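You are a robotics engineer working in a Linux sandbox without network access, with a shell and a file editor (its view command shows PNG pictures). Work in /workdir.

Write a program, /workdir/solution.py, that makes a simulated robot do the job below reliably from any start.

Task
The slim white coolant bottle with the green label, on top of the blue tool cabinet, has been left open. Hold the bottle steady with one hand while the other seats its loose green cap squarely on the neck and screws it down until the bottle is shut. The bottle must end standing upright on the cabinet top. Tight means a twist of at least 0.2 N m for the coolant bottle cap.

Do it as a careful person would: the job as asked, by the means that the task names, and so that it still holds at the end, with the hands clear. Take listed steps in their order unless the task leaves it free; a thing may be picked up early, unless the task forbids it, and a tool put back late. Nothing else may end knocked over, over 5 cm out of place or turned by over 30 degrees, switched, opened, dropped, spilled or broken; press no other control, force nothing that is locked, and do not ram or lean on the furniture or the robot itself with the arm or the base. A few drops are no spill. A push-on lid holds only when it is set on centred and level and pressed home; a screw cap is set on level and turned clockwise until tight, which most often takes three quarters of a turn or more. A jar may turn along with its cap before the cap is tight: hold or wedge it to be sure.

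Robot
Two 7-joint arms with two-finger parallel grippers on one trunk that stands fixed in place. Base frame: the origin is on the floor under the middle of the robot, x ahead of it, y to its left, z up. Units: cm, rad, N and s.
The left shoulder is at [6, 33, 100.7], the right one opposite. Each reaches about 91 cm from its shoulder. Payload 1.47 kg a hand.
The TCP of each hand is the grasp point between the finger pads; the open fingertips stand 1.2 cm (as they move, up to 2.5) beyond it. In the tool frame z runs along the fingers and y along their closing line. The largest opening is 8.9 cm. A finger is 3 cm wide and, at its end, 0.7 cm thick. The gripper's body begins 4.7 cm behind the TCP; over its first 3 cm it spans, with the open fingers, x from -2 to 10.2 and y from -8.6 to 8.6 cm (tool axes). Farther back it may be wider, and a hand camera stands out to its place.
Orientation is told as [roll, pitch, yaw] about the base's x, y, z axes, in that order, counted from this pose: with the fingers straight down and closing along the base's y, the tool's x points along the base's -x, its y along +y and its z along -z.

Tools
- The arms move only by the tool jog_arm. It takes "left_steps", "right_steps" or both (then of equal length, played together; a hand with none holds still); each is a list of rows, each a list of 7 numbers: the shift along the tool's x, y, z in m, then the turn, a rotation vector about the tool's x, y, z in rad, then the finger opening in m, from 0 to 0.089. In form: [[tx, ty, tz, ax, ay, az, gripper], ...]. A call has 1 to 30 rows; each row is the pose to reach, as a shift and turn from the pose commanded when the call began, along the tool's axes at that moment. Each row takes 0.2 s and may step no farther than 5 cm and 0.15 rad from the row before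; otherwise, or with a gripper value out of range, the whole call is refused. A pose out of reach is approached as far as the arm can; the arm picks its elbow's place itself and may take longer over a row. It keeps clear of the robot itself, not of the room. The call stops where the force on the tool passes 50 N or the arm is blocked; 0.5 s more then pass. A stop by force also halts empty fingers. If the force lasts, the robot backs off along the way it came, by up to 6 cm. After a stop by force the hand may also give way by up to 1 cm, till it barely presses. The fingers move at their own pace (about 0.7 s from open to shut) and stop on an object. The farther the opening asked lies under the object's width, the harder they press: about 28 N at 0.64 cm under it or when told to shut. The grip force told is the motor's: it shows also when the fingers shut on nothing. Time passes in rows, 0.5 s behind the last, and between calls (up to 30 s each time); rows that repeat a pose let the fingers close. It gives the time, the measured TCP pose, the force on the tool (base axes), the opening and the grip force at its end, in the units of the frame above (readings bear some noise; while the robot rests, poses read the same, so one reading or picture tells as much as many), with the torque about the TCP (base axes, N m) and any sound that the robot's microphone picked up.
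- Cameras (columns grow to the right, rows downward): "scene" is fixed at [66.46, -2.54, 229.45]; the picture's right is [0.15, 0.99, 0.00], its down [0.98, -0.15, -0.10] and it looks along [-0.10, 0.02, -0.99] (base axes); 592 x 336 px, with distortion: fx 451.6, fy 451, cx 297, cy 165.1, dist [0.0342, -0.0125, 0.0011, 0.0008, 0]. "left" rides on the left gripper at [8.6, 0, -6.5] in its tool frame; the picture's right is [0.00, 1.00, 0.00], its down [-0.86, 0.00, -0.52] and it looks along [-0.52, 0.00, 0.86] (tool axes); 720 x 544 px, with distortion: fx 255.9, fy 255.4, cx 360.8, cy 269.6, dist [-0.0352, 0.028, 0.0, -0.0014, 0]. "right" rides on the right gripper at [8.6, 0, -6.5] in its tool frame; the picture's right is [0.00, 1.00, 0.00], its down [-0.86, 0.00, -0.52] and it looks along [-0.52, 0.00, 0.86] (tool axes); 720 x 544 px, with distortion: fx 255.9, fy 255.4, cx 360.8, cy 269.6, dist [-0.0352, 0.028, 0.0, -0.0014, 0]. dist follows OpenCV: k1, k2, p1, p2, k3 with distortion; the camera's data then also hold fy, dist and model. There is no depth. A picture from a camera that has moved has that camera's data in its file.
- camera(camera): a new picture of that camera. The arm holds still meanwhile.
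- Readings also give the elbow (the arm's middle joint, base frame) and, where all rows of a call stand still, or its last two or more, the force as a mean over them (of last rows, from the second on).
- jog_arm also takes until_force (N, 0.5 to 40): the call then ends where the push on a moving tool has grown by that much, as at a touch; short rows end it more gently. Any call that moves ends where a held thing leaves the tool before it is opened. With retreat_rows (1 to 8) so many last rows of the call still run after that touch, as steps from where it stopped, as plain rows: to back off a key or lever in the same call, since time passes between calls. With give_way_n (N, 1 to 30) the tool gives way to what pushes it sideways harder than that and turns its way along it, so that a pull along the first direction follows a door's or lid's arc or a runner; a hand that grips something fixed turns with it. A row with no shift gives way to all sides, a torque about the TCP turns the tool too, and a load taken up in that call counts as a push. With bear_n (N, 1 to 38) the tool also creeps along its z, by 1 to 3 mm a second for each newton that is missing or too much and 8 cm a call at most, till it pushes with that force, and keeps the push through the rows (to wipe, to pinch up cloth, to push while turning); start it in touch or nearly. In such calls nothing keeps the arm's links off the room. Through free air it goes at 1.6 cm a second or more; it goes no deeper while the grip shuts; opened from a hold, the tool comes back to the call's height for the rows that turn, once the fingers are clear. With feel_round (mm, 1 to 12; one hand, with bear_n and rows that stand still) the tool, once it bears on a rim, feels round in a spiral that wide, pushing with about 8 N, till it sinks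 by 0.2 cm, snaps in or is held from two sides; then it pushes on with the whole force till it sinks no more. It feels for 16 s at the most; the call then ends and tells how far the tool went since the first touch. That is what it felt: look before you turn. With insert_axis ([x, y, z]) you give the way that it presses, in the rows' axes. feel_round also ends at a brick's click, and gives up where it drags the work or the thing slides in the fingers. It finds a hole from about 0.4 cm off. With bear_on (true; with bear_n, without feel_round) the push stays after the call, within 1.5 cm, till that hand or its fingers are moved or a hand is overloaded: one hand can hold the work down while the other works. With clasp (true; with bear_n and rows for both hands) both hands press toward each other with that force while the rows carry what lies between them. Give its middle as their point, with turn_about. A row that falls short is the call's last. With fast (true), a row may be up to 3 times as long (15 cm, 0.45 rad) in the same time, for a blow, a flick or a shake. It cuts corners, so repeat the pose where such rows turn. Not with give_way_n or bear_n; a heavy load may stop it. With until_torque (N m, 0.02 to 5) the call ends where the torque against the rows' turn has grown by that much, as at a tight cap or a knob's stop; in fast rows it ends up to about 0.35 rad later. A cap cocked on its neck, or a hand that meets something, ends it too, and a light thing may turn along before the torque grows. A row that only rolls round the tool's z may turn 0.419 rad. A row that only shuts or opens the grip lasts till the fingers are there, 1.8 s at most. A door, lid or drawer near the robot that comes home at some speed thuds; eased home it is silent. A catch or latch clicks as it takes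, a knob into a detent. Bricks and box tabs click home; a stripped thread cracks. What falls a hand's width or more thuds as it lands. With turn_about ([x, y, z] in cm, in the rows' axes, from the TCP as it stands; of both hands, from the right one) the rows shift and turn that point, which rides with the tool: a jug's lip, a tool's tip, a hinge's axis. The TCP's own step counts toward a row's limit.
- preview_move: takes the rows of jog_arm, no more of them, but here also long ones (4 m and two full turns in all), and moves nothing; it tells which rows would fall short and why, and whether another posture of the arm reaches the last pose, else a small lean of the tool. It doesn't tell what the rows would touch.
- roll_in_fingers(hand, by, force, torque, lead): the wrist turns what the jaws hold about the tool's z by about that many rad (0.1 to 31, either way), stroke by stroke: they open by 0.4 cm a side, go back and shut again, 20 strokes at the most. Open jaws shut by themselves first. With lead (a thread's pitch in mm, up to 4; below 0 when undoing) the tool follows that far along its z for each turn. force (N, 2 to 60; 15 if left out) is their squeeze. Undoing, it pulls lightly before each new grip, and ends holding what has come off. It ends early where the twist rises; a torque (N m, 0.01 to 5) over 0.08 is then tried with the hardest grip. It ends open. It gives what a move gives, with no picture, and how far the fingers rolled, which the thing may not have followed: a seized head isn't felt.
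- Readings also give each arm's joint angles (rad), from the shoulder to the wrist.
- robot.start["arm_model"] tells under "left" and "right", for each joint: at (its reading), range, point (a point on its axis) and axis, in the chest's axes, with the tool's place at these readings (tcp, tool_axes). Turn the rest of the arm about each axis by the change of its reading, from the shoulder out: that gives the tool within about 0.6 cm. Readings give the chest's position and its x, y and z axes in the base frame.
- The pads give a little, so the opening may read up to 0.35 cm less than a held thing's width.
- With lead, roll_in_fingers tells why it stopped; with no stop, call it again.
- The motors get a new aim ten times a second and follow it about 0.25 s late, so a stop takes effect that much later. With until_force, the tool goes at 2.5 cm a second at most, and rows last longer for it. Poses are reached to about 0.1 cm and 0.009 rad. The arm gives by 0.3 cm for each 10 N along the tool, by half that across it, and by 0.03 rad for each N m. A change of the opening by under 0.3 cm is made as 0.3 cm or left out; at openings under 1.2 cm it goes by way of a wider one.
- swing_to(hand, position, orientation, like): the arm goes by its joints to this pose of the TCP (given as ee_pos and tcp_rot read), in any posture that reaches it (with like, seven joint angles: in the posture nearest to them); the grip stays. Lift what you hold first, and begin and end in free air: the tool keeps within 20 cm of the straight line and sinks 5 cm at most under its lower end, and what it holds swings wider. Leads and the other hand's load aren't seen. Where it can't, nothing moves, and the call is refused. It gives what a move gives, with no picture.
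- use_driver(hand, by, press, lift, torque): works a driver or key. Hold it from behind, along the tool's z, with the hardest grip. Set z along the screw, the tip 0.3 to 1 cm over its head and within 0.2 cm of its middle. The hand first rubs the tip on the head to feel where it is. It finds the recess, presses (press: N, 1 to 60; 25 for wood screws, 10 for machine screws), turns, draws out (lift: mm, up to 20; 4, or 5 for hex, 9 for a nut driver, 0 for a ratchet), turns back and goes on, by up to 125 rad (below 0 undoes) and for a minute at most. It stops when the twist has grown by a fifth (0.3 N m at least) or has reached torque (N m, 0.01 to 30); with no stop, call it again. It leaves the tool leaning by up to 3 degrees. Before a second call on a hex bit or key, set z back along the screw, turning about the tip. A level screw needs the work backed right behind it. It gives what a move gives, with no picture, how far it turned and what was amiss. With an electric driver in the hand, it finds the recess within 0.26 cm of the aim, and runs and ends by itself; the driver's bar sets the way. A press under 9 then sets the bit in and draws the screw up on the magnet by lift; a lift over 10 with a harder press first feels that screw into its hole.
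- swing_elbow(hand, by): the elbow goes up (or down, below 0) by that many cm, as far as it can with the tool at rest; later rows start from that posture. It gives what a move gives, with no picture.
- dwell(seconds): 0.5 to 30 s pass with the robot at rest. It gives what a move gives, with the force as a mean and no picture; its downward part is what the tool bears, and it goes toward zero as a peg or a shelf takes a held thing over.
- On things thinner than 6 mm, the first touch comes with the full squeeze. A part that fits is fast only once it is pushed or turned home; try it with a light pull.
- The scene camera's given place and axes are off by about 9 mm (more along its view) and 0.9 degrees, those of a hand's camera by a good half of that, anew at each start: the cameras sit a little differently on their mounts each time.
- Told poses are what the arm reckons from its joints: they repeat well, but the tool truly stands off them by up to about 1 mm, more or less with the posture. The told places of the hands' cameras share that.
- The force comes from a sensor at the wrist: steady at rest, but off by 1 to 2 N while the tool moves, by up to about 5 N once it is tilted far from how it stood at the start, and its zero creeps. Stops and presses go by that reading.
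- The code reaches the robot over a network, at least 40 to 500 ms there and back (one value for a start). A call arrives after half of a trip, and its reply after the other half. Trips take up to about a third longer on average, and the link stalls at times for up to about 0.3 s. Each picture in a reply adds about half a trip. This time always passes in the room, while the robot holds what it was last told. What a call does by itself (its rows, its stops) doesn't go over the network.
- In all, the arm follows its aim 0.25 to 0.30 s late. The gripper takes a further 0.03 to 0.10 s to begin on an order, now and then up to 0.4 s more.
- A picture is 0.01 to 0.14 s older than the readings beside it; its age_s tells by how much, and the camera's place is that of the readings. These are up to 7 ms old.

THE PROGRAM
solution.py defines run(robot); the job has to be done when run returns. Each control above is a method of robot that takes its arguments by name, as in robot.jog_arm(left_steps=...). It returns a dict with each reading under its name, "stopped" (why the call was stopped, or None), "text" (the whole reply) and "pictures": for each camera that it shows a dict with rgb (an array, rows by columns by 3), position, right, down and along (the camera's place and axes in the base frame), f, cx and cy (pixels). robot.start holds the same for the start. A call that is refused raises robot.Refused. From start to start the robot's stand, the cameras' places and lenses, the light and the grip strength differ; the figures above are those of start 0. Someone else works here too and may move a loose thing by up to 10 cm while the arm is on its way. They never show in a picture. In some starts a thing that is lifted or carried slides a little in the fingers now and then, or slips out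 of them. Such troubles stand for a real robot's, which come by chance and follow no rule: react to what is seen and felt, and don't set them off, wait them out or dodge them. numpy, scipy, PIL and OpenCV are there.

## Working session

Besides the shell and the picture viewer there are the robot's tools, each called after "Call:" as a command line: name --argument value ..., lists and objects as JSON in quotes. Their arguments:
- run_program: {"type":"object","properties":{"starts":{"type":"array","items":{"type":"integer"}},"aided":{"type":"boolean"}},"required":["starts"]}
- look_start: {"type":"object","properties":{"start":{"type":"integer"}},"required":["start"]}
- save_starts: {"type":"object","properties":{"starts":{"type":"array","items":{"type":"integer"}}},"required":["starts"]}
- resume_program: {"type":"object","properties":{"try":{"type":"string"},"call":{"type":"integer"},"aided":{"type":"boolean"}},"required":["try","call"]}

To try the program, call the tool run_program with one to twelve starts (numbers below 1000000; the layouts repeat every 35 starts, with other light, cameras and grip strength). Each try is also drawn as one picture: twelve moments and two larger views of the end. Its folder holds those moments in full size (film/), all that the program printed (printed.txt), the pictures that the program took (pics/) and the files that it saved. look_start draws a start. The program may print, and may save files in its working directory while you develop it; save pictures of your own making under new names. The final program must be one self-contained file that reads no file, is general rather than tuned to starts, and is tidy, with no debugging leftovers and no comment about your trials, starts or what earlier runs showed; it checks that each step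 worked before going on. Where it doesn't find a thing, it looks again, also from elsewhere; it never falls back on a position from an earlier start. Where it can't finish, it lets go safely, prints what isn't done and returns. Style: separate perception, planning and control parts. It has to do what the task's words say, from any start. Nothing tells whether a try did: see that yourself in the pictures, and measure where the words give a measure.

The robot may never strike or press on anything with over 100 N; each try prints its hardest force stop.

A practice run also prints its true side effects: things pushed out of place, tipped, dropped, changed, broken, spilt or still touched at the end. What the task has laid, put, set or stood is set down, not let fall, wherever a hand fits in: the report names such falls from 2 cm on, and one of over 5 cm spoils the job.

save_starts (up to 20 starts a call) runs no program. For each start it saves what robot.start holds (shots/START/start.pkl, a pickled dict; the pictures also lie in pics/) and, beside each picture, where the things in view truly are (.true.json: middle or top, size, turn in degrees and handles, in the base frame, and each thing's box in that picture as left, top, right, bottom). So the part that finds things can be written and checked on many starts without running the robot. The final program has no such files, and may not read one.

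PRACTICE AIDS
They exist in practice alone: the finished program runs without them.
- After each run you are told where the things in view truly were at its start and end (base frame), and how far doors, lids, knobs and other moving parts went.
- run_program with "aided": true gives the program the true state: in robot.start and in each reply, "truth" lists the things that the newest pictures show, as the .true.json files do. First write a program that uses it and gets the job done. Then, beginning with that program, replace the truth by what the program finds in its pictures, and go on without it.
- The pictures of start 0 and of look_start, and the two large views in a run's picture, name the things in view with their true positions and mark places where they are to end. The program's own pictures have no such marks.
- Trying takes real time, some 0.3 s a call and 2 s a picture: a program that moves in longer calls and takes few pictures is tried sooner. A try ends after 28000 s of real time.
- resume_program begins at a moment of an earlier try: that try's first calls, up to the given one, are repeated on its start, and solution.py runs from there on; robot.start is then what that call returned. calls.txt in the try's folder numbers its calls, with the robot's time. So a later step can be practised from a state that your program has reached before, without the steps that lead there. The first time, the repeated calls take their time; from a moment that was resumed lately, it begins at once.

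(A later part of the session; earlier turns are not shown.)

```bash
cd /workdir && cat src/p2_planning.py src/p3_control.py
```

```text
# --------------------------------------------------------------------------------------
# Planning
# --------------------------------------------------------------------------------------

WORK_LEAN = 60 * DEG        # the neck is out of reach for a hand that points straight down
HALF_STROKE = 22 * DEG
LEANS = np.array([60, 45, 30, 20, 12]) * DEG
WRIST_RANGE = 160 * DEG
CAP_OPENING = 5.2
TIP_GAP = 0.35              # between the fingertips and what the gripped cap lies on
HOVER, LIFT = 6.0, 1.0
OVER_RIM = 0.8
SHORT_OF_NECK = 5.5         # from here the camera sees the rim beyond the held cap
STANDOFF = 19.0             # where the left hand waits, short of the bottle
LOW_THINGS, TALL_THINGS = 2.2, 16.0
PAD_CORNERS = np.array([[x * PAD_HALF_WIDTH, y * (CAP_OPENING / 2 + 0.5), PAD_TIP]
                        for x in (-1, 1) for y in (-1, 1)])


@dataclass(frozen=True)
class Pose:
    """The fingers lean from straight down toward heading; at roll 0 the camera is on top."""
    point: np.ndarray
    heading: float
    lean: float
    roll: float = 0.0

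    @property
    def axes(self):
        out, sin, cos = level(self.heading), np.sin(self.lean), np.cos(self.lean)
        x, z = out * cos + UP * sin, out * sin - UP * cos
        return np.column_stack([x, np.cross(z, x), z]) @ turning(UP * self.roll)

    def nearest(self, point, axes):
        """The pose at this place and with these axes whose angles are nearest to its own."""
        heading = self.heading + wrapped(azimuth(axes[:, 2]) - self.heading)
        unrolled = Pose(point, heading, float(np.arccos(np.clip(-axes[2, 2], -1, 1))))
        roll = azimuth(unrolled.axes.T @ axes[:, 0])
        return replace(unrolled, roll=self.roll + wrapped(roll - self.roll))

    def angle_to(self, other):
        return Rotation.from_matrix(self.axes.T @ other.axes).magnitude()

    def distance_to(self, other):
        """One measure for shift and turn together."""
        return np.linalg.norm(other.point - self.point) + 10 * self.angle_to(other)

    def shifted(self, by):
        return replace(self, point=self.point + by)

    def at_height(self, height):
        return replace(self, point=flat(self.point) + UP * height)

    def backed(self, distance):
        return self.shifted(-distance * level(self.heading))

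    def swung(self, pivot, heading):
        """Turned to this heading about an upright line through pivot."""
        point = pivot + turning(UP * (heading - self.heading)) @ (self.point - pivot)
        return replace(self, point=point, heading=heading)

    def toward(self, goal, step, turn_step):
        """Evenly spaced poses up to goal."""
        mine, theirs = (np.r_[p.point, p.heading, p.lean, p.roll] for p in (self, goal))
        change = theirs - mine
        turn = np.hypot(abs(change[3]) + abs(change[5]), change[4])
        count = max(1, int(np.ceil(max(np.linalg.norm(change[:3]) / step, turn / turn_step))))
        return [Pose(x[:3], *x[3:]) for x in np.linspace(mine, theirs, count + 1)[1:]]

    def holding(self, cap):
        """The cap in the tool's frame."""
        return Cap(self.axes.T @ (cap.centre - self.point), self.axes.T @ cap.axis)

    def carrying(self, held):
        """The cap in the base frame, from the cap in the tool's frame."""
        return Cap(self.point + self.axes @ held.centre, self.axes @ held.axis)

    def with_cap_at(self, held, place):
        """Shifted so that the held cap's lowest part is at the height of place, over it."""
        cap = self.carrying(held)
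        return self.shifted(flat(place - cap.centre) + UP * (place[2] - cap.bottom))

    @property
    def hovering(self):
        return self.shifted(self.rising * HOVER)

    @property
    def tip_height(self):
        return self.point[2] + (PAD_CORNERS @ self.axes[2]).min()

    @property
    def rising(self):
        """The way up in the plane between the pads, per cm of height."""
        closing = self.axes[:, 1]
        way = UP - closing * closing[2]
        return way / way[2]


def steps_through(poses, step, turn_step):
    return [pose for start, goal in zip(poses, poses[1:]) for pose in start.toward(goal, step, turn_step)]


def outward(point):
    """The heading from the right shoulder to a point."""
    return azimuth(point - RIGHT_SHOULDER)


def spare_reach(pose):
    """How much farther the right arm could stretch."""
    along = pose.axes[:, 2]
    arm = pose.point - TCP_TO_WRIST * along - RIGHT_SHOULDER
    return WRIST_REACH - np.hypot(arm @ along, np.linalg.norm(np.cross(arm, along)) - WRIST_OFFSET)


def wrist_turn(pose):
    """Roughly the angle of the right arm's last joint."""
    return pose.roll - (pose.heading - outward(pose.point)) * np.cos(pose.lean)


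def hand_balls(pose, opening):
    """Balls (x, y, z, radius) that cover a hand; the first eight are its pads."""
    half = opening / 2
    tip = PAD_TIP - 0.28 * max(0.0, opening - CAP_OPENING)
    pairs = [(-0.9, half + 0.35, tip - 0.6, 0.7), (0.9, half + 0.35, tip - 0.6, 0.7),
             (-0.7, half + 0.5, tip - 2.2, 1.0), (0.7, half + 0.5, tip - 2.2, 1.0),
             (0.0, half + 1.0, tip - 4.2, 1.6), (0.0, half + 1.8, -3.8, 1.8),
             (0.0, half + 1.8, -6.2, 2.2), (0.0, 2.5, -9.5, 3.8)]
    balls = [(x, side * y, z, radius) for x, y, z, radius in pairs for side in (-1, 1)]
    balls += [(0, 0, -14, 4.4), (0, 0, -20, 4.8), (0, 0, -25, 6.0), (8.6, 0, -7.5, 2.6), (6, 0, -11.5, 2.4)]
    balls = np.array(balls, float)
    return np.c_[pose.point + balls[:, :3] @ pose.axes.T, balls[:, 3]]


@dataclass(frozen=True)
class Room:
    """What the right hand has to keep clear of."""
    table: float
    chart: Chart = None
    neck: np.ndarray = None
    left_hand: np.ndarray = None
    low_things: float = LOW_THINGS

    def clearance(self, pose, opening=CAP_OPENING):
        """The least gap to anything but the mat under the pads; below 0 also if out of reach."""
        balls = hand_balls(pose, opening)
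        centres, radii = balls[:, :3], balls[:, 3]
        heights = centres[:, 2] - self.table
        gaps = [(heights - radii)[8:] + 1.0, [3 * spare_reach(pose) + 1.0]]
        solids = []
        if self.chart is not None:
            solids += [(self.chart.look_up(self.chart.to_anything, centres), self.low_things, 0.5),
                       (self.chart.look_up(self.chart.to_tall, centres), TALL_THINGS, 0.0)]
        if self.neck is not None:
            solids += [(np.maximum(apart(centres, self.neck) - radius, 0), height, 0.0) for radius, height
                       in ((BOTTLE_RADIUS, 0.72 * BOTTLE_HEIGHT), (CAP_RADIUS + 0.4, BOTTLE_HEIGHT))]
        gaps += [np.hypot(distance, np.maximum(heights - height, 0)) - radii + give
                 for distance, height, give in solids]
        if self.left_hand is not None:
            between = np.linalg.norm(centres[:, None] - self.left_hand[:, :3], axis=2)
            gaps.append((between - self.left_hand[:, 3]).min(axis=1) - radii - 1.0)
        return min(np.min(gap) for gap in gaps)

    def clearance_along(self, poses):
        return min(self.clearance(pose) for pose in poses[:1] + steps_through(poses, 2.5, 0.25))

    def route(self, start, goal):
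        """Poses that lead to goal, straight or over the top, and their clearance."""
        enough = min(2.0, self.clearance(start) - 0.2, self.clearance(goal) - 0.2)
        ways = [[goal]]
        for height in self.table + np.array([9.0, 13.0, 19.0, 26.0]):
            high_start, high_goal = (p.at_height(max(height, p.point[2])) for p in (start, goal))
            ways += [[high_start, goal], [high_goal, goal], [high_start, high_goal, goal]]
        tried = []
        for way in ways:
            tried.append((way, min(map(self.clearance, steps_through([start] + way, 2.5, 0.25)))))
            if tried[-1][1] >= enough:
                break
        return max(tried, key=lambda entry: entry[1])


def lookout(target, table, back, height, lean, turn=0.0):
    """A pose above everything from which the right camera sees target."""
    pose = Pose(flat(target) + UP * (table + height), outward(target) + turn, lean).backed(back)
    while spare_reach(pose) < 1 and apart(pose.point, RIGHT_SHOULDER) > 30:
        pose = pose.shifted(-level(outward(pose.point)))
    return pose


def grip_on(cap, attitude):
    """The pose of that attitude whose pads cover the cap, with their tips just off the ground."""
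    pad = np.array([(x, 0, z) for x in np.linspace(-PAD_HALF_WIDTH, PAD_HALF_WIDTH, 13)
                    for z in np.linspace(0, PAD_TIP, 10)]) @ attitude.axes.T
    low = pad[pad[:, 2] < pad[:, 2].min() + (1.1 if abs(cap.axis[2]) > 0.7 else 1.9)].mean(axis=0)
    pose = replace(attitude, point=cap.centre - low)
    return pose.shifted(pose.rising * (cap.bottom + TIP_GAP - pose.tip_height))


def approach_clearance(room, pose):
    return min(room.clearance(pose.shifted(pose.rising * height)) for height in (0, HOVER / 2, HOVER))


def crowding(clearance):
    return 2.0 * max(0.0, 2.0 - clearance)


def carrying_grips(room, cap):
    """The grips, best first, from which an upright cap goes straight up and on to the neck."""
    options = []
    for turn in np.arange(-90, 91, 7.5) * DEG:
        grip = grip_on(cap, Pose(cap.centre, outward(room.neck) + HALF_STROKE + turn, WORK_LEAN))
        clearance = room.clearance_along([grip, grip.shifted(UP * BOTTLE_HEIGHT)])
        if clearance > 0.3:
            options.append((abs(turn) + crowding(clearance), grip))
    return [grip for _, grip in sorted(options, key=lambda option: option[0])]


def grips_across(room, cap):
    """(cost, pose) of all free grips across the cap's diameter."""
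    lies_flat = abs(cap.axis[2]) > 0.9
    straight = outward(cap.centre)
    for turn in wrapped((0 if lies_flat else azimuth(cap.axis) - straight) + np.arange(24) * 15 * DEG):
        for lean in LEANS:
            unrolled = Pose(cap.centre, straight + turn, lean)
            closing = unit(np.cross(unrolled.axes[:, 2], cap.axis))
            if abs(turn) > 105 * DEG or abs(closing[2]) > np.sin(21 * DEG):
                continue
            roll = azimuth(unrolled.axes.T @ closing) - np.pi / 2
            for option in roll + np.pi * np.arange(-1, 3):
                pose = grip_on(cap, replace(unrolled, roll=option))
                if abs(wrist_turn(pose)) < WRIST_RANGE and approach_clearance(room, pose) > 0.3:
                    yield (crowding(approach_clearance(room, pose)) + 3 * abs(closing[2])
                           + 0.3 * abs(option) + 0.3 * abs(turn)), pose


def open_spot(room, near):
    """A bare place on the mat, well inside its edges, clear of the bottle and easy to reach."""
    points = room.chart.points
    merit = (np.minimum(room.chart.to_anything, 9) + 0.7 * np.minimum(apart(points, room.neck), 17)
             - 0.08 * apart(points, near) - 0.4 * np.maximum(apart(points, RIGHT_SHOULDER) - 68, 0))
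    merit[room.chart.to_anything < 4] = -np.inf
    return flat(points[np.unravel_index(np.argmax(merit), merit.shape)]) + UP * room.table


def landing(pose, held, spot):
    """The pose of that attitude in which the held cap or the fingers first touch the mat at spot."""
    pose = pose.with_cap_at(held, spot)
    return pose.shifted(UP * max(0.0, spot[2] - pose.tip_height))


def regrips(room, cap):
    """(grip, pose to let go in), best first, that leave the cap in the open and nearer upright.

    The wrist can't turn a cap right over: one that lies upside down is first stood on its edge.
    """
    spot = open_spot(room, cap.centre)
    attitudes = [Pose(spot, outward(spot) + turn, lean, roll) for lean in LEANS
                 for roll in (0, -np.pi, np.pi) for turn in np.arange(-90, 91, 15) * DEG]
    attitudes = [pose for pose in attitudes if abs(wrist_turn(pose)) < WRIST_RANGE]
    upward = np.array([pose.axes[2] for pose in attitudes])
    efforts = np.array([abs(pose.heading - outward(spot)) + 2 * (pose.lean == WORK_LEAN) for pose in attitudes])
    angles = np.array([(pose.heading, pose.roll) for pose in attitudes])
    plans = []
    for grip_cost, grip in grips_across(room, cap):
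        held = grip.holding(cap)
        tilts = np.arccos(np.clip(upward @ held.axis, -1, 1))
        outcomes = np.select([tilts < 50 * DEG, abs(tilts - np.pi / 2) < 6 * DEG, tilts > 170 * DEG],
                             [1.5 * tilts, 8.0, 16.0], np.inf)
        costs = grip_cost + outcomes + 0.2 * efforts + 0.4 * np.abs(angles - (grip.heading, grip.roll)).sum(axis=1)
        for index in np.argsort(costs)[:8]:
            release = landing(attitudes[index], held, spot)
            fall, clearance = release.carrying(held).bottom - spot[2], approach_clearance(room, release)
            if np.isfinite(costs[index]) and clearance > 0.3 and fall < 1.3:
                plans.append((costs[index] + crowding(clearance) + fall, grip, release))
    return [plan[1:] for plan in sorted(plans, key=lambda plan: plan[0])]


def low_way(room, held, start, release):
    """Poses that take the held cap to just over its landing, no higher than they have to be."""
    poses = [start] + start.toward(release, 3.0, 0.3)
    places = np.linspace(start.carrying(held).centre, release.carrying(held).centre, len(poses))
    floor = max(room.table, start.carrying(held).bottom)
    enough = min(0.8, approach_clearance(room, start), approach_clearance(room, release))
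    way = []
    for pose, place in zip(poses, places):
        lowest = landing(pose, held, flat(place) + UP * (floor + LIFT))
        raised = (lowest.shifted(UP * height) for height in np.arange(0, 12, 0.5))
        way.append(next((pose for pose in raised if room.clearance(pose) >= enough), None))
    return None if any(pose is None for pose in way) else way


def close_look(room, cap, turn, lean=WORK_LEAN):
    """A pose over the cap, as low as is free, that shows it between the fingers."""
    for height in (HOVER, 11, 17):
        for attitude in (Pose(cap.centre, outward(cap.centre) + turn, angle) for angle in (lean, WORK_LEAN)):
            pose = grip_on(cap, attitude).shifted(UP * height)
            if room.clearance(pose) > 1.5:
                return pose
    return lookout(cap.centre, room.table, 4, 26, WORK_LEAN, turn)


def face_look(room, cap):
    """A free pose from which the camera sees as much as it can of one face of a cap on its edge."""
    def squareness(pose):
        return abs(unit(pose.point + 11 * UP - cap.centre) @ cap.axis)

    poses = [Pose(flat(cap.centre) + UP * (room.table + height), outward(cap.centre) + turn, WORK_LEAN)
             .shifted(level(outward(cap.centre) + turn + aside) * -13)
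             for turn in np.arange(-45, 46, 15) * DEG for aside in np.array([-45, 0, 45]) * DEG
             for height in (7, 14, 26)]
    return max((pose for pose in poses if room.clearance(pose) > 1.5), key=squareness, default=None)


def screwing_pose(neck, turn):
    """The right hand with a cap just over the neck."""
    cap = Cap(neck + UP * (OVER_RIM + CAP_HEIGHT / 2), UP)
    return grip_on(cap, Pose(neck, outward(neck) + turn, WORK_LEAN))


def way_to_neck(grip, neck):
    """The poses that a cap is carried and turned through."""
    over = screwing_pose(neck, HALF_STROKE)
    return [grip.at_height(over.point[2]), over.backed(SHORT_OF_NECK), over,
            screwing_pose(neck, -HALF_STROKE).shifted(-UP * (OVER_RIM + SEAT_DEPTH))]


def holding_pose(neck):
    """The left hand round the bottle's body, from the side, clear of the right hand's strokes."""
    point = neck - UP * (BOTTLE_HEIGHT - 8.5)
    return Pose(point, outward(neck) - 68 * DEG, 88 * DEG).backed(0.3)


def bottle_places(room, cap):
    """Places for the neck, nearest first, that the right hand reaches and the bottle can get to.

    Only ways toward the robot are seen well enough: clear things farther back don't show in the chart.
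    """
    rim = spokes(UP, 24) * (BOTTLE_RADIUS + 0.6)
    toward_shoulder = outward(room.neck) + np.pi
    for distance in np.arange(0, 17, 0.5):
        for aside in np.array([0, -15, 15, -30, 30, -45, 45, -60, 60]) * DEG:
            place = room.neck + distance * level(toward_shoulder + aside)
            if spare_reach(screwing_pose(place, HALF_STROKE)) < 0:
                continue
            swept = (np.linspace(room.neck, place, 8)[:, None] + rim).reshape(-1, 3)
            swept = swept[apart(swept, room.neck) > BOTTLE_RADIUS + 1.6]
            if (np.all(room.chart.look_up(room.chart.to_anything, swept) > 0)
                    and np.all(apart(swept, cap.centre) > CAP_RADIUS + 0.3)):
                yield place


def place_aside(room, cap):
    """A place for the bottle that lets the right hand get at a cap which lies close beside it."""
    for place in bottle_places(room, cap):
        if apart(place, cap.centre) > apart(room.neck, cap.centre) + 3:
            waiting_hand = hand_balls(holding_pose(place).backed(STANDOFF), FULL_OPENING)
            if any(cost < 1.0 for cost, _ in grips_across(Room(room.table, None, place, waiting_hand), cap)):
                return place
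    return None


# --------------------------------------------------------------------------------------
# Control
# --------------------------------------------------------------------------------------

POINTING_DOWN = np.diag([-1.0, 1.0, -1.0])
WORKING_POSTURES = {"right": [0.75, -0.3, -0.3, 1.9, 0.0, 0.7, 0.0],
                    "left": [2.0, -1.3, -1.3, 2.5, 0.4, -0.7, -1.5]}


class Hand:
    """One arm and its gripper. pose is what it was last told; load is the width of what it holds."""

    def __init__(self, robot, side):
        self.robot, self.side = robot, side
        self.reply = robot.start
        self.opening = FULL_OPENING
        self.pose = None
        self.load = None

    def reading(self, name):
        return np.asarray(self.reply[f"{self.side}_{name}"], float)

    @property
    def measured(self):
        axes = Rotation.from_euler("xyz", self.reading("tcp_rot")).as_matrix() @ POINTING_DOWN
        return self.pose.nearest(self.reading("ee_pos"), axes)

    @property
    def gap(self):
        return float(self.reading("finger_gap"))

    def twist(self, pivot):
        """The torque on the hand about an upright line through pivot."""
        lever = (self.reading("ee_pos") - pivot) / 100
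        return float((self.reading("moment") + np.cross(lever, self.reading("wrist_force")))[2])

    def swing(self, pose):
        """Goes to a pose by the joints, into the arm's working posture."""
        orientation = Rotation.from_matrix(pose.axes @ POINTING_DOWN).as_euler("xyz")
        self.reply = self.robot.swing_to(hand=self.side, position=pose.point.tolist(),
                                         orientation=orientation.tolist(), like=WORKING_POSTURES[self.side])
        self.pose = pose
        self.pose = self.measured

    @property
    def twisted(self):
        """Whether the joints have wandered far from the working posture."""
        return np.abs(self.reading("joint angles") - WORKING_POSTURES[self.side]).max() > 1.3

    def _rows(self, poses):
        start, axes = self.pose.point, self.pose.axes
        return {f"{self.side}_steps": [[*(axes.T @ (pose.point - start) / 100).tolist(),
                                        *Rotation.from_matrix(axes.T @ pose.axes).as_rotvec().tolist(),
                                        min(self.opening / 100, 0.089)] for pose in poses]}

    def reaches(self, goals):
        """Whether the arm, in its present posture, could go through these poses."""
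        try:
            reply = self.robot.preview_move(**self._rows(steps_through([self.pose, *goals], 40, 0.9)))
        except self.robot.Refused:
            return False
        return "every row is in reach" in reply["text"]

    def _jog(self, poses, **options):
        """One call through these poses; returns why it stopped, if it did."""
        self.reply = self.robot.jog_arm(**self._rows(poses), **options)
        stopped = self.reply["stopped"]
        self.pose = poses[-1]
        if stopped or "bear_n" in options or self.measured.distance_to(self.pose) > 0.5:
            self.pose = self.measured
        if self.load is not None and (self.gap < self.load - 0.8 or "left the tool" in (stopped or "")):
            self.load = None
            raise Trouble(f"what the {self.side} hand held slipped out")
        return stopped

    def _through(self, goals, step, **options):
        poses = steps_through([self.pose, *goals], step, 0.12)
        while poses:
            turns = [self.pose.angle_to(pose) for pose in poses[:30]]
            count = next((index for index, turn in enumerate(turns) if turn > 1.9), len(turns))
            stopped = self._jog(poses[:count], **options)
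            if stopped:
                return stopped
            poses = poses[count:]
        return None

    def move(self, *goals, step=3.0, opening=None):
        """Moves through free air."""
        self.opening = self.opening if opening is None else opening
        for way in (goals, goals[-1:]):
            stopped = self._through(way, step)
            miss = self.measured.distance_to(goals[-1])
            if stopped:
                raise Trouble(f"the {self.side} hand was stopped: {stopped}")
            if miss < 0.5:
                return
            if miss > 3:
                break
        raise OutOfReach(f"the {self.side} hand fell short")

    def settle_at(self, point):
        """Trims the hand's measured place toward a point, as finely as the arm allows."""
        for _ in range(3):
            error = point - self.measured.point
            if np.linalg.norm(flat(error)) < 0.05:
                break
            self._jog([self.pose.shifted(error)])

    def feel(self, shift, force, step=0.15):
        """Moves by shift unless it meets that force first; tells whether it did."""
        return self._through([self.pose.shifted(shift)], step, until_force=force) is not None

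    def feel_round(self, millimetres):
        """Bears down and circles until what is held sinks into place."""
        self._jog([self.pose] * 3, bear_n=6, feel_round=millimetres,
                  insert_axis=(self.pose.axes.T @ -UP).tolist())

    def swing_round(self, pivot, heading, lead=0.0, **options):
        """Turns about an upright line, rising by lead for each turn; tells whether it was stopped."""
        start = self.pose
        count = max(1, int(np.ceil(abs(heading - start.heading) / 0.11)))
        poses = [start.swung(pivot, angle).shifted(UP * lead * (angle - start.heading) / (2 * np.pi))
                 for angle in np.linspace(start.heading, heading, count + 1)[1:]]
        return self._jog(poses, **options) is not None

    def open(self, opening):
        self.load, self.opening = None, opening
        self._jog([self.pose] * 3)

    def grip(self, width):
        """Shuts on a thing of about that width."""
        self.opening = 0.0
        for _ in range(2):
            self._jog([self.pose] * 3)
            if self.gap < width + 0.25:
                break
        if not width - 0.55 < self.gap < width + 0.25:
            raise Trouble(f"the {self.side} hand shut to {self.gap:.1f} cm instead of {width:.1f} cm")
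        self.load = self.gap
```

```bash
cd /workdir && cat src/p4_task.py
```

```text
# --------------------------------------------------------------------------------------
# The job
# --------------------------------------------------------------------------------------

ROUNDS, MOST_SETBACKS = 45, 8
TWIST_STIFF, TWIST_ENOUGH, TWIST_AIM = 0.2, 0.29, 0.37
FEWEST_TURNS, MOST_TURNS = 0.45, 2.2


class Job:
    def __init__(self, robot):
        self.robot = robot
        self.right, self.left = Hand(robot, "right"), Hand(robot, "left")
        self.mount = None       # of the right camera, once it is measured
        self.table = None
        self.height_doubt = 2.0     # of what the right camera tells, until the fingers have felt the mat
        self.chart = None
        self.neck = None
        self.cap_place = None   # where to look for the cap first
        self.held = None        # the cap in the right tool's frame
        self.set_down = None    # the cap as the right hand last left it
        self.failed_grips = []
        self.on_neck = False    # the right hand is at a cap that touches the neck
        self.shut = False

    @property
    def room(self):
        left = None if self.left.pose is None else hand_balls(self.left.pose, max(self.left.gap, 7))
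        return Room(self.table, self.chart, self.neck, left)

    def picture(self, camera):
        return self.robot.camera(camera=camera)["pictures"][camera]

    def look(self):
        return View(self.picture("right"), np.zeros(6) if self.mount is None else self.mount)

    def travel(self, goal, opening=None, step=3.0):
        self.right.move(*self.room.route(self.right.pose, goal)[0], opening=opening, step=step)

    def go_high(self, pose):
        """Takes the open right hand to a pose above everything, in the arm's working posture."""
        if self.right.pose is not None:
            with suppress(OutOfReach):
                self.travel(pose, FULL_OPENING)
        if self.right.pose is None or self.right.twisted or self.right.pose.distance_to(pose) > 1:
            self.right.swing(pose)

    # ---- Finding things

    def first_sight(self):
        """A rough place for the cap, and with it the height of the cabinet top."""
        def views():
            yield from (View(self.robot.start["pictures"][camera]) for camera in ("scene", "right", "left"))
            yield View(self.picture("scene"))
            for heading in np.array([30, 0, 60]) * DEG:
                self.right.swing(Pose(RIGHT_SHOULDER + 45 * level(heading) + 35 * UP, heading, 50 * DEG))
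                yield self.look()

        for view in views():
            cap = find_flat_cap(view)
            if cap is not None:
                self.cap_place, self.table = cap.centre, cap.bottom
                return
        raise Trouble("the cap is not to be seen")

    def lookouts(self):
        """Poses to look for the cap from, the likeliest first."""
        def over(place, back=10, turn=0):
            return lookout(place, self.table, back, 28, 50 * DEG, turn * DEG)

        yield over(self.cap_place)
        for camera in ("scene", "left"):
            cap = find_lying_cap(View(self.picture(camera)), self.table, 0.3)
            if cap is not None:
                yield over(cap.centre, 2)
        place = self.cap_place if self.neck is None else self.neck
        yield from (over(place, back, turn) for back, turn in ((14, 50), (14, -45), (28, 0), (2, 0)))

    def survey(self):
        """Finds the cap, the bottle and the bare parts of the mat."""
        for pose in self.lookouts():
            self.go_high(pose)
            view = self.look()
            cap = None if self.neck is None else self.cap_on_neck(view)
            if cap is not None:
                return cap
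            cap = find_lying_cap(view, self.table)
            if cap is not None:
                break
        else:
            self.release_bottle()
            raise Trouble("the cap is not to be seen")
        off_centre = apart(cap.centre, self.cap_place) > 7
        self.cap_place = cap.centre
        if off_centre:
            return None
        if self.mount is None:
            self.table = cap.bottom
        self.chart = Chart(view, cap, self.table, hand_balls(self.right.measured, FULL_OPENING))
        if self.left.load is None:
            neck = find_neck(view, self.at_rim_height(cap.centre), 32)
            self.neck = self.watch_neck(cap.centre) if neck is None else neck
        if self.mount is None:
            self.measure_mount(pose, view, cap)
            return None
        if self.failed_grips or not cap.upright:
            cap = self.inspect(cap)
            self.go_high(pose)
        return cap

    def at_rim_height(self, place):
        return flat(place) + UP * (self.table + BOTTLE_HEIGHT)

    def cap_on_neck(self, view):
        level_cap = Cap(self.neck, UP)
        return find_cap_near(view, level_cap, 2.2) or find_cap_near(view, level_cap, 2.6, tilt_freedom=0.3)

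    def watch_neck(self, near):
        """Takes the right hand to where it sees the neck well, and tells where the neck is."""
        for back, height, turn in ((12, 26, 0), (22, 32, 0), (14, 32, 40), (14, 32, -35)):
            self.travel(lookout(near, self.table, back, height, WORK_LEAN, turn * DEG), FULL_OPENING)
            neck = self.neck_in(self.look(), self.at_rim_height(near), 28)
            if neck is not None:
                return neck
        raise Trouble("the bottle's neck is not to be seen")

    def neck_in(self, view, near, within):
        """The top of the bottle, open or capped."""
        cap = find_cap_near(view, Cap(near, UP), 2.2)
        return find_neck(view, near, within) if cap is None else self.at_rim_height(cap.centre)

    def measure_mount(self, high_pose, high_view, cap):
        """Looks at the cap from two sides, to learn how the right camera really sits."""
        views = [high_view]
        for turn in (-28 * DEG, 32 * DEG):
            self.travel(close_look(self.room, cap, turn), CAP_OPENING)
            views.append(self.look())
            self.go_high(high_pose)
        caps = [find_cap_near(view, cap, 3.0) for view in views]
        if any(seen is None for seen in caps):
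            raise Trouble("the cap is not where it was")
        mount, place, disagreement = fit_mount([(view, seen.centre) for view, seen in zip(views, caps)])
        if disagreement > 0.25:
            raise Trouble("the views of the cap disagree")
        self.mount, self.table = mount, Cap(place, cap.axis).bottom

    def inspect(self, cap):
        """How the cap lies, from close by; on its edge, also which way its closed side faces."""
        self.travel(close_look(self.room, cap, HALF_STROKE, 45 * DEG), CAP_OPENING)
        cap = find_lying_cap(self.look(), self.table) or cap
        if abs(cap.axis[2]) > 0.6:
            return cap
        left_so = self.set_down
        if left_so is not None and apart(cap.centre, left_so.centre) < 3 and abs(cap.axis @ left_so.axis) > 0.9:
            return cap.facing(left_so.axis)
        pose = face_look(self.room, cap)
        if pose is None:
            return cap
        self.travel(pose, FULL_OPENING)
        view = self.look()
        seen = find_cap_near(view, cap, 2.5)
        return cap if seen is None else cap.facing(with_closed_side(view, seen).axis)

    # ---- The left hand and the bottle

    def hold_bottle(self):
        """Comes in from the side, making sure at each stage that the bottle is still there."""
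        self.confirm_neck(self.watch_neck(self.neck), 1.5)
        grip = holding_pose(self.neck)
        if self.left.pose is None:
            self.left.swing(grip.backed(STANDOFF).shifted(5 * UP))
        for distance in (STANDOFF, 12.5, 7.0, 0.0):
            if distance:
                self.left.move(grip.backed(distance), opening=FULL_OPENING)
            elif self.left.feel(grip.point - self.left.pose.point, 4, step=0.5):
                raise Trouble("the left hand met something on its way to the bottle")
            self.confirm_neck(self.neck_in(self.look(), self.neck, 3), 0.6)
        self.left.grip(2 * BOTTLE_RADIUS)
        self.confirm_neck(self.neck_in(self.look(), self.neck, 3), 1.2)

    def confirm_neck(self, seen, within):
        if seen is None or apart(seen, self.neck) > within:
            self.release_bottle()
            raise Trouble("the bottle is not where it was")
        self.neck = seen

    def move_bottle(self, place):
        """Lifts the bottle just off the mat, stands it at place and grips it afresh."""
        lifted = self.left.pose.shifted(0.7 * UP)
        self.left.move(lifted, step=0.3)
        self.left.move(lifted.shifted(flat(place - self.neck)), step=0.8)
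        self.neck = place
        self.left.feel(-1.5 * UP, 3, step=0.1)
        self.left.open(2 * BOTTLE_RADIUS + 0.8)
        self.left.move(self.left.pose.at_height(holding_pose(place).point[2]))
        self.left.grip(2 * BOTTLE_RADIUS)
        self.confirm_neck(self.watch_neck(place), 1.2)

    def release_bottle(self):
        """Opens the left hand and draws it straight back."""
        if self.left.pose is None or self.neck is None:
            return
        grip = holding_pose(self.neck)
        if self.left.load is not None and self.left.pose.point[2] > grip.point[2] + 0.5:
            self.left.feel(-1.5 * UP, 3, step=0.1)
        if self.left.opening < FULL_OPENING:
            self.left.open(FULL_OPENING)
        short = (grip.point - self.left.pose.point) @ level(self.left.pose.heading)
        if short < STANDOFF - 1:
            with suppress(OutOfReach):
                self.left.move(self.left.pose.backed(min(STANDOFF - short, STANDOFF)), step=1.5)

    # ---- The right hand and the cap

    def first_in_reach(self, plans):
        """The first of these lists of poses, each beginning with a grip, that the arm can follow."""
        untried = (plan for plan in plans if all(plan[0].distance_to(failed) > 4 for failed in self.failed_grips))
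        for grip, *rest in islice(untried, 15):
            way, clearance = self.room.route(self.right.pose, grip.hovering)
            if clearance > 0 and self.right.reaches([*way, grip, *rest]):
                return [grip, *rest]
        return None

    def take_cap(self, cap, grip):
        """Looks once more from close by, feels for the ground and shuts on the cap."""
        self.failed_grips.append(grip)
        self.travel(grip.hovering, CAP_OPENING)
        view = self.look()
        seen = find_cap_near(view, cap, 1.5)
        if seen is None:
            raise Trouble("the cap is not where it was")
        if cap.upright and not with_closed_side(view, seen).upright:
            raise Trouble("the cap lies upside down")
        grip = grip_on(seen, grip)
        self.right.move(grip.shifted(grip.rising * self.height_doubt))
        touched = self.right.feel(grip.rising * -(2 * self.height_doubt + TIP_GAP + 0.2), 4)
        error = self.right.pose.tip_height - seen.bottom
        if not touched or abs(error) > self.height_doubt:
            raise Trouble("the fingers did not meet the ground beside the cap")
        self.right.move(self.right.pose.shifted(grip.rising * TIP_GAP))
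        self.right.grip(2 * CAP_RADIUS)
        held = self.right.measured.holding(Cap(seen.centre + UP * error, seen.axis))
        self.held = Cap(held.centre * [1, 0, 1], held.axis)
        self.failed_grips.clear()
        self.set_down = None
        if cap.upright and abs(seen.bottom - self.table) < 0.7:
            self.trim_heights(error)

    def trim_heights(self, error):
        """Brings the heights that the camera tells into line with those that the fingers felt."""
        self.mount = self.mount + np.r_[(self.right.pose.axes @ CAMERA_AXES).T @ UP * error, np.zeros(3)]
        self.table += error
        self.neck = self.neck + UP * error
        self.height_doubt = 1.0

    def put_cap_down(self, way):
        """Follows a way as far as the arm can, lowers the cap until it touches and lets it go."""
        with suppress(OutOfReach):
            self.right.move(*way, step=1.5)
        cap = self.right.measured.carrying(self.held)
        self.cap_place = cap.centre
        if not self.right.feel(UP * (self.table - 1.5 - cap.bottom), 3):
            raise Trouble("the cap did not meet the cabinet top")
        self.right.open(CAP_OPENING + 0.6)
        self.set_down = cap
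        self.right.move(self.right.pose.hovering, step=1.5)

    def plan_regrip(self, room, cap):
        ways = ((grip, low_way(room, grip.holding(cap), grip, release)) for grip, release in regrips(room, cap)[:60])
        return self.first_in_reach([grip, *way] for grip, way in ways if way is not None)

    def make_ready(self, cap):
        """One step toward an upright cap that lies in the open."""
        plan = self.plan_regrip(self.room, cap)
        if plan is None and self.left.load is not None:
            self.release_bottle()
            return
        plan = plan or self.plan_regrip(replace(self.room, low_things=0.0), cap)
        if plan is None:
            self.clear_way_to(cap)
            return
        grip, *way = plan
        self.take_cap(cap, grip)
        shift = self.right.pose.point - grip.point
        self.put_cap_down([pose.shifted(shift) for pose in way])

    def clear_way_to(self, cap):
        """Moves the bottle away from a cap that lies too near it for any grip."""
        tried_in_vain, self.failed_grips = self.failed_grips, []
        place = place_aside(self.room, cap) if apart(cap.centre, self.neck) < 11 and not tried_in_vain else None
        if place is None:
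            raise Trouble("there is no way to get at the cap")
        self.hold_bottle()
        self.move_bottle(place)

    def bring_cap_over_neck(self):
        """Stops short of the neck, sees cap and rim in one picture and closes the gap."""
        self.right.move(*way_to_neck(self.right.pose, self.neck)[:2], step=2.5)
        for farther in (0.0, 2.5):
            if farther:
                self.right.move(self.right.pose.backed(farther))
            view, expected = self.look(), self.right.measured.carrying(self.held)
            cap, rim = find_cap_near(view, expected, 0.9), find_neck(view, self.neck, 2)
            if cap is not None and rim is not None:
                break
        else:
            raise Trouble("the cap is not seen in the fingers, or the neck is not seen beyond it")
        self.neck = rim
        self.held = self.right.measured.holding(Cap(view.slid_to(cap.centre, expected.centre[2]), UP))
        goal = self.right.measured.with_cap_at(self.held, rim + UP * OVER_RIM).point
        if self.right.feel(goal - self.right.measured.point, 4, step=0.5):
            self.right.move(self.right.pose.backed(2).shifted(UP))
            raise Trouble("the cap met the neck from the side")
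        self.right.settle_at(goal)

    def cap_depth(self):
        return self.neck[2] - self.right.measured.carrying(self.held).bottom

    def seat_cap(self):
        """Lowers the cap into its seat, feeling for it if the cap lands on the rim."""
        self.on_neck = True
        if not self.right.feel(-UP * (OVER_RIM + SEAT_DEPTH + 1.0), 4, step=0.1):
            raise Trouble("the cap did not meet the neck")
        if self.cap_depth() < 0.65 * SEAT_DEPTH:
            self.right.feel_round(5)
        if self.cap_depth() < 0.55 * SEAT_DEPTH:
            raise Trouble("the cap did not go down on the neck")

    def grip_cap_on_neck(self, cap):
        """Takes hold of a cap that sits on the neck."""
        grip = grip_on(cap, screwing_pose(self.neck, -HALF_STROKE))
        self.travel(grip.shifted(UP * 3).backed(3), CAP_OPENING)
        cap = self.cap_on_neck(self.look())
        if cap is None:
            raise Trouble("the cap is not where it was")
        grip = grip_on(cap, grip)
        self.right.move(grip.shifted(2 * UP), grip, step=1.0)
        self.on_neck = True
        self.right.grip(2 * CAP_RADIUS)
        self.held = self.right.measured.holding(cap)

    def fresh_grip(self, pivot, heading):
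        if self.right.load is not None:
            self.right.open(CAP_OPENING)
        if self.right.swing_round(pivot, heading):
            raise Trouble("the right hand met something as it swung back")
        self.right.grip(2 * CAP_RADIUS)

    def screw_down(self):
        """Turns the cap clockwise, stroke by stroke, until it is tight."""
        pivot = self.right.pose.carrying(self.held).centre
        first, last = outward(pivot) + HALF_STROKE, outward(pivot) - HALF_STROKE
        turns, twist = 0.0, 0.0
        while turns < MOST_TURNS:
            start, idle = self.right.pose.heading, self.right.twist(pivot)
            if (twist > TWIST_STIFF or self.right.swing_round(pivot, last, THREAD_PITCH, until_torque=TWIST_STIFF)
                    or self.right.twist(pivot) - idle > TWIST_STIFF):
                twist = self.tighten(pivot, idle, last - 6 * DEG)
            turns += (start - self.right.pose.heading) / (2 * np.pi)
            if twist > TWIST_ENOUGH:
                return turns, twist
            self.fresh_grip(pivot, first)
        raise Trouble("the cap turns without getting tight")

    def tighten(self, pivot, idle, last):
        """Turns on in small steps; returns the twist that was borne, and ends with open fingers."""
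        while self.right.twist(pivot) - idle < TWIST_AIM and self.right.pose.heading > last:
            if self.right.swing_round(pivot, self.right.pose.heading - 2 * DEG, THREAD_PITCH):
                break
        loaded = self.right.twist(pivot)
        self.right.open(CAP_OPENING)
        return loaded - self.right.twist(pivot)

    def take_cap_off(self):
        """Lifts the cap off the neck, undoing it for as long as the thread holds it."""
        pivot = self.right.pose.carrying(self.held).centre
        for _ in range(int(MOST_TURNS * np.pi / HALF_STROKE)):
            before = self.right.pose
            if self.right.load is not None:
                if not self.right.feel(UP * (SEAT_DEPTH + OVER_RIM + 0.4), 4):
                    self.on_neck = False
                    self.right.move(self.right.pose.backed(7), step=1.5)
                    return
                self.right.move(before)
            if self.right.load is None or before.heading > outward(pivot):
                self.fresh_grip(pivot, outward(pivot) - HALF_STROKE)
            self.right.swing_round(pivot, outward(pivot) + HALF_STROKE, THREAD_PITCH)
        raise Trouble("the cap does not come off")

    def free_right_hand(self):
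        """Puts down what the right hand holds and raises it."""
        if self.right.pose is None:
            return
        if self.right.load is not None and self.on_neck:
            self.take_cap_off()
        if self.right.load is not None:
            over = landing(self.right.pose, self.held, open_spot(self.room, self.cap_place) + UP * LIFT)
            self.put_cap_down(self.room.route(self.right.pose, over)[0])
        elif self.on_neck or self.right.pose.point[2] < self.table + HOVER:
            self.right.open(CAP_OPENING + 0.6)
            self.right.move(self.right.pose.shifted(UP * 3).backed(2 * self.on_neck), step=1.5)
        self.on_neck = False

    def raise_right_hand(self):
        """Takes the open right hand to where it looks down on the bottle, clear of everything."""
        if self.table is not None and self.right.pose is not None:
            place = self.cap_place if self.neck is None else self.neck
            self.travel(lookout(place, self.table, 12, 26, WORK_LEAN), FULL_OPENING)

    # ---- The whole

    def advance(self):
        """Looks how things stand and goes on from there."""
        self.free_right_hand()
        if self.left.load is None:
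            self.release_bottle()
        if self.table is None:
            self.first_sight()
        cap = self.survey()
        if cap is None:
            return
        if cap.bottom > self.table + BOTTLE_HEIGHT / 2:
            if self.left.load is None:
                self.hold_bottle()
            self.grip_cap_on_neck(cap)
            return
        grip = self.prepare(cap) if cap.upright else None
        if grip is None:
            self.make_ready(cap)
        else:
            self.shut_bottle(cap, grip)

    def prepare(self, cap):
        """Has the left hand hold the bottle within the right hand's reach; returns a grip on the cap."""
        if self.left.load is None:
            place = next(bottle_places(self.room, cap), None)
            if place is None or not carrying_grips(
                    replace(self.room, neck=place, left_hand=hand_balls(holding_pose(place), 7)), cap):
                return None
            shift = place - self.neck
            self.hold_bottle()
            if np.linalg.norm(shift) > 0:
                self.move_bottle(self.neck + shift)
        plan = self.first_in_reach([grip, *way_to_neck(grip, self.neck)] for grip in carrying_grips(self.room, cap))
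        return None if plan is None else plan[0]

    def shut_bottle(self, cap, grip):
        self.take_cap(cap, grip)
        self.bring_cap_over_neck()
        self.seat_cap()
        turns, twist = self.screw_down()
        if turns < FEWEST_TURNS:
            self.right.grip(2 * CAP_RADIUS)
            raise Trouble("the cap jammed before it was screwed down")
        self.free_right_hand()
        self.check_result()
        self.shut = True
        print(f"The bottle is shut: {turns:.2f} turns, twist {twist:.2f} N m.")

    def check_result(self):
        """With both hands off it, the bottle has to stand where it was, with its cap on and level."""
        self.raise_right_hand()
        self.release_bottle()
        from_above = self.cap_on_neck(self.look())
        from_side = find_cap_near(View(self.picture("left")), Cap(self.neck, UP), 4.0, tilt_freedom=0.3)
        if from_above is None and from_side is None:
            raise Trouble("the capped bottle is not seen standing in its place")
        if from_side is not None and from_side.axis[2] < np.cos(6 * DEG):
            raise Trouble("the cap sits askew")

    def let_go(self):
        """Leaves things as they are, with both hands empty and clear."""
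        if self.on_neck:
            self.right.load = None
        for step in (self.free_right_hand, self.raise_right_hand, self.release_bottle):
            with suppress(Trouble, self.robot.Refused):
                step()


def run(robot):
    job = Job(robot)
    troubles = Counter()
    for _ in range(ROUNDS):
        try:
            job.advance()
        except (Trouble, robot.Refused) as trouble:
            print(f"Setback: {trouble}.")
            troubles[str(trouble)] += 1
            if troubles[str(trouble)] >= MOST_SETBACKS:
                break
        if job.shut:
            return
    job.let_go()
    print("Not done: the cap is not screwed down on the bottle.")
```

```bash
cd /workdir && cat dev/wrap.py dev/inject2.py dev/sum.py dev/lg.sh dev/ed.py dev/load.py
```

```text
# ---------------- dev logging
import builtins, functools, time as _time
_log = open('log.txt', 'w')
def L(*a): builtins.print(*a, file=_log, flush=True)
def print(*a): builtins.print(*a); L('PRINT', *a)
np.set_printoptions(precision=2, suppress=True, linewidth=250)
class Spy:
    def __init__(s, robot):
        s._r = robot; s.start = robot.start; s.Refused = robot.Refused; s.n = 0; s.clock = 0; s.truth = {}; s.hook = None
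    def __getattr__(s, name):
        f = getattr(s._r, name)
        def call(**k):
            if s.hook and name == 'jog_arm': k = s.hook(s, k) or k
            r = f(**k); s.n += 1; s.clock = r.get('clock', s.clock)
            if name == 'preview_move':
                L(f'   #{s.n} preview', r['text'][:230])
            elif name == 'camera':
                T = {t['name'][8:]: t for t in r.get('truth', []) if t['name'].startswith('coolant')}
                s.truth.update(T)
                L(f"   #{s.n} pic {k['camera']}", *[(n, t['centre'], t['yaw'], t['tilt']) for n, t in T.items()])
            else:
                h = k.get('hand') or ('left' if 'left_steps' in k else 'right')
                L(f"   #{s.n} [{s.clock:.0f}] {h[0]} n={len(k.get(h+'_steps',[]))}", {a: b for a, b in k.items() if a.startswith(('until', 'feel'))} or '', r[h+'_ee_pos'], 'F', r[h+'_wrist_force'], 'M', r[h+'_moment'], 'gap', r[h+'_finger_gap'], 'q', np.round(r[h+'_joint angles'], 1).tolist(), (r['stopped'] or '')[:90], r.get('heard') or '', r.get('the right tool went since the first touch') or '')
            return r
        return call
def _fmt(x):
    if isinstance(x, Pose): return f"P({x.point} h{x.heading/DEG:.0f} l{x.lean/DEG:.0f} r{x.roll/DEG:.0f})"
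    if isinstance(x, Cap): return f"C({x.centre} {x.axis})"
    if isinstance(x, (tuple, list)): return '(' + ' '.join(map(_fmt, x)) + ')'
    if isinstance(x, (float, np.floating)): return f"{x:.2f}"
    if isinstance(x, (View, Room, Job)) or hasattr(x, '__next__'): return ''
    return str(x)
def _trace(f, name):
    @functools.wraps(f)
    def g(*a, **k):
        t = _time.process_time()
        if name[0] == '>': L(name, *map(_fmt, a))
        r = f(*a, **k)
        if r is not None or (name[0] != '>' and name != 'find_cap_near'): L('  =', name.lstrip('>'), _fmt(r), f'{_time.process_time()-t:.1f}s')
        return r
    return g
for _n in ['find_flat_cap', 'find_lying_cap', 'find_cap_near', 'find_neck', 'fit_mount', 'place_aside', 'open_spot', 'face_evenness']:
    globals()[_n] = _trace(globals()[_n], _n)
for _n in ['survey', 'hold_bottle', 'move_bottle', 'take_cap', 'put_cap_down', 'make_ready', 'bring_cap_over_neck', 'seat_cap', 'cap_depth', 'screw_down', 'tighten', 'take_cap_off', 'check_result', 'grip_cap_on_neck', 'inspect', 'first_in_reach', 'trim_heights']:
    setattr(Job, _n, _trace(getattr(Job, _n), '>' + _n))
_run = run
def run(robot):
    spy = Spy(robot)
    if 'SETUP' in globals(): SETUP(spy)
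    try:
        _run(spy)
    except Exception:
        import traceback; L(traceback.format_exc()); raise
    if 'AFTER' in globals(): AFTER(spy)


def _rng(job): return np.random.default_rng(int(abs(job.robot.start['right_ee_pos'][2]) * 1000 + abs(job.robot.start['right_ee_pos'][0])*100))
_orig_bring, _orig_check, _orig_seat = Job.bring_cap_over_neck, Job.check_result, Job.seat_cap
def _mode(job):
    if not hasattr(job, '_mode'):
        try: k = int(open('/tmp/inject_counter').read())
        except Exception: k = int(_rng(job).integers(1000))
        import os, re
        m = re.search(r'start(\d+)', os.getcwd())
        job._mode = MODES[(int(m[1]) if m else k) % len(MODES)]
        L('mode', job._mode, os.getcwd())
    return job._mode
def _bring(self):
    mode = _mode(self)
    if getattr(self, '_done', False) or mode not in ('lip', 'lipdown', 'cloth', 'end', 'near'): return _orig_bring(self)
    rng = _rng(self); pose = self.right.pose; here = pose.carrying(self.held).centre
    room = replace(self.room, low_things=0.0)
    for _ in range(300):
        u, w = {'lip': (rng.uniform(-6, 2), -6.3), 'lipdown': (rng.uniform(-6, 2), -5.5), 'end': (-9.3, rng.uniform(-3, 6)), 'cloth': (rng.uniform(-1, 5), rng.uniform(11, 15)), 'near': (rng.uniform(8, 10), rng.uniform(1, 5))}[mode]
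        spot = flat(here) + u * level(45 * DEG) + w * level(-45 * DEG) + UP * (self.table + (2.2 if mode == 'cloth' else 0.6))
        roll = rng.choice([-np.pi, np.pi]) if mode == 'lipdown' or (mode in ('cloth', 'end') and rng.random() < 0.5) else 0
        att = Pose(spot, outward(spot) + rng.uniform(-70, 70) * DEG, 60 * DEG, roll)
        if abs(wrist_turn(att)) > WRIST_RANGE: continue
        rel = landing(att, self.held, spot)
        while self.room.clearance(rel) < 0.3 and rel.point[2] < self.table + 8: rel = rel.shifted(UP * .5)
        if self.room.clearance(rel) < 0.3: continue
        way = low_way(self.room, self.held, pose, rel)
        if way and self.right.reaches(way + [rel]): break
    with suppress(OutOfReach): self.right.move(*way, rel, step=2)
    self._done = True
    self.right.open(CAP_OPENING + 0.6)
    self.right.move(self.right.pose.hovering)
    raise Trouble('injected ' + mode)
def _check(self):
    _orig_check(self)
    if _mode(self) == 'askew' and not getattr(self, '_done', False):
        self._done = True
        raise Trouble('injected askew')
def _seat(self):
    mode = _mode(self)
    if getattr(self, '_done', False) or mode not in ('cock', 'offset'): return _orig_seat(self)
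    self._done = True
    rng = _rng(self)
    if mode == 'offset':
        self.right.move(self.right.pose.shifted(0.55 * level(rng.uniform(0, 6.3))))
        self.right.open(CAP_OPENING); self.on_neck = True
        raise Trouble('injected offset drop')
    c = self.right.pose.carrying(self.held).centre
    p = replace(self.right.pose, lean=self.right.pose.lean + 14 * DEG); p = p.shifted(c - p.carrying(self.held).centre + UP * 0.4)
    self.right.move(p); self.held = Cap(self.held.centre, p.axes.T @ UP)
    print('injected cock')
    return _orig_seat(self)
Job.bring_cap_over_neck, Job.check_result, Job.seat_cap = _bring, _check, _seat
MODES = ['askew', 'lip', 'lipdown', 'cloth', 'end', 'near', 'cock', 'offset']
import sys,glob,re
for d in sorted(glob.glob(f'/workdir/runs/{sys.argv[1]}_start*'),key=lambda x:int(x.split('start')[-1])):
    L=open(d+'/log.txt').read().split('\n');out=[];last=''
    for l in L:
        if l.startswith('   #') and '[' in l and ' pic ' not in l:last=l
        if 'feel_round' in l: out.append('FEEL')
        if '= cap_depth' in l: out.append('d'+l.split()[2])
        if '= fit_mount' in l: out.append('m'+l.split()[-2].rstrip(')'))
        if l.startswith('>trim'): out.append('t'+l.split()[-1])
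        if l.startswith('>move_bottle'): out.append('MOVE')
        if l.startswith('>make_ready'): z=float(re.findall(r'-?\d+\.\d*',l)[-1]); out.append('R:'+('up' if z>.95 else 'down' if z<-.95 else 'edge' if abs(z)<.1 else 'lean')+' '*(len(out)%2))
        if l.startswith('>take_cap_off'): out.append('OFF')
        if l.startswith('PRINT'): out.append('<'+l[6:].replace('Setback: ','').replace('what the right hand held slipped out','SLIP').replace('The bottle is shut: ','')[:60]+'>')
        if 'Traceback' in l: out.append('CRASH')
    side=[l for l in L if '= find_cap_near' in l]
    o=[];[o.append(x) for x in out if not o or o[-1]!=x]
    print(d.split('/')[-1],re.findall(r'\[(\d+)\]',last)[:1],' '.join(o),side[-1].split('] [')[-1][:18] if side else '')
#!/bin/bash
# usage: lg.sh rundir from to
grep -v -e preview -e face_even /workdir/runs/$1/log.txt | sed -e 's/ q \[[^]]*\]//' -e "s/'bottle cap'/cap/; s/'bottle'/b/" -e 's/ M \[[^]]*\]//' -e 's/stopped in row \([0-9]*\) ([a-z]* hand)/STOP\1/' -e 's/the force on the tool changed.*/force/' -e 's/; the commanded.*//' -e 's/ 0\.[0-9]s$//' -e 's/  */ /g' | sed -n "$2,$3p" | cut -c1-${4:-170}
def sub(p, a, b):
    s=open(p).read(); assert s.count(a)==1,(p,a,s.count(a)); open(p,'w').write(s.replace(a,b))
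def between(p, a, b, new):
    s=open(p).read(); i=s.index(a); j=s.index(b,i); open(p,'w').write(s[:i]+new+s[j:])
P0,P1,P2,P3,P4=['/workdir/src/'+n+'.py' for n in ('p0_head','p1_perception','p2_planning','p3_control','p4_task')]
import json,numpy as np,sys
from PIL import Image
exec(''.join(open(f'/workdir/src/{n}.py').read() for n in ['p0_head','p1_perception','p2_planning']))
B={0:(70.9,4.1),2:(74.4,7.6),1:(78.0,11.2)}
def load(f):
    j=json.load(open(f[:-4]+'.json'));j['rgb']=np.array(Image.open(f).convert('RGB'));return j
def startno(f):
    d=f.split('/')[1];return int(d.split('start')[-1])
def tb(f): return np.r_[B[startno(f)%35%3],115.8]
def tc(f): return tb(f)+[-10.8,-10.5,-19.0]
def toolpose(v):
    R=v.axes@CAMERA_AXES.T;R=Rotation.from_matrix(R).as_matrix();return Pose(0,0,0).nearest(v.origin-R@[8.6,0,-6.5],R)
def F(x):
    if isinstance(x, Pose): return f"P({x.point} h{x.heading/DEG:.0f} l{x.lean/DEG:.0f} r{x.roll/DEG:.0f})"
    if isinstance(x, Cap): return f"C({x.centre} {x.axis})"
    if isinstance(x, (tuple, list)): return '(' + ' '.join(map(F, x)) + ')'
    return str(x)
np.set_printoptions(precision=2,suppress=True,linewidth=200)
import glob,re,ast
def pairs(pattern):
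    """(file, cap truth (centre,yaw,tilt) or None, bottle truth) of logged runs"""
    for d in sorted(glob.glob('runs/'+pattern)):
        try: lines=[l for l in open(d+'/log.txt') if ' pic ' in l and l.startswith('   #')]
        except FileNotFoundError: continue
        fs=sorted(f for f in glob.glob(d+'/pics/*.png') if not f.split('/')[-1].startswith('000'))
        if len(fs)!=len(lines): continue
        for f,l in zip(fs,lines):
            T={m[0]:(np.array(ast.literal_eval(m[1])),float(m[2]),float(m[3])) for m in re.findall(r"\('([a-z ]+)', (\[[^]]*\]), ([-\d.]+), ([-\d.]+)\)",l)}
            yield f,T.get('bottle cap'),T.get('bottle')
def crop(v,p,half=2.8,n=128,gain=1.6):
    x,y=v.project(p);s=half/v.pixel_size(p)
    M=np.array([[2*s/n,0,x-s],[0,2*s/n,y-s]])
    return np.clip(cv2.warpAffine(v.rgb,M,(n,n),flags=cv2.INTER_CUBIC|cv2.WARP_INVERSE_MAP)*gain,0,255).astype(np.uint8)
def sheet(out,C=10):
    out=list(out)
    while len(out)%C: out.append(out[0]*0)
    Image.fromarray(np.vstack([np.hstack(out[i:i+C]) for i in range(0,len(out),C)])).save('dev/m.png')
```

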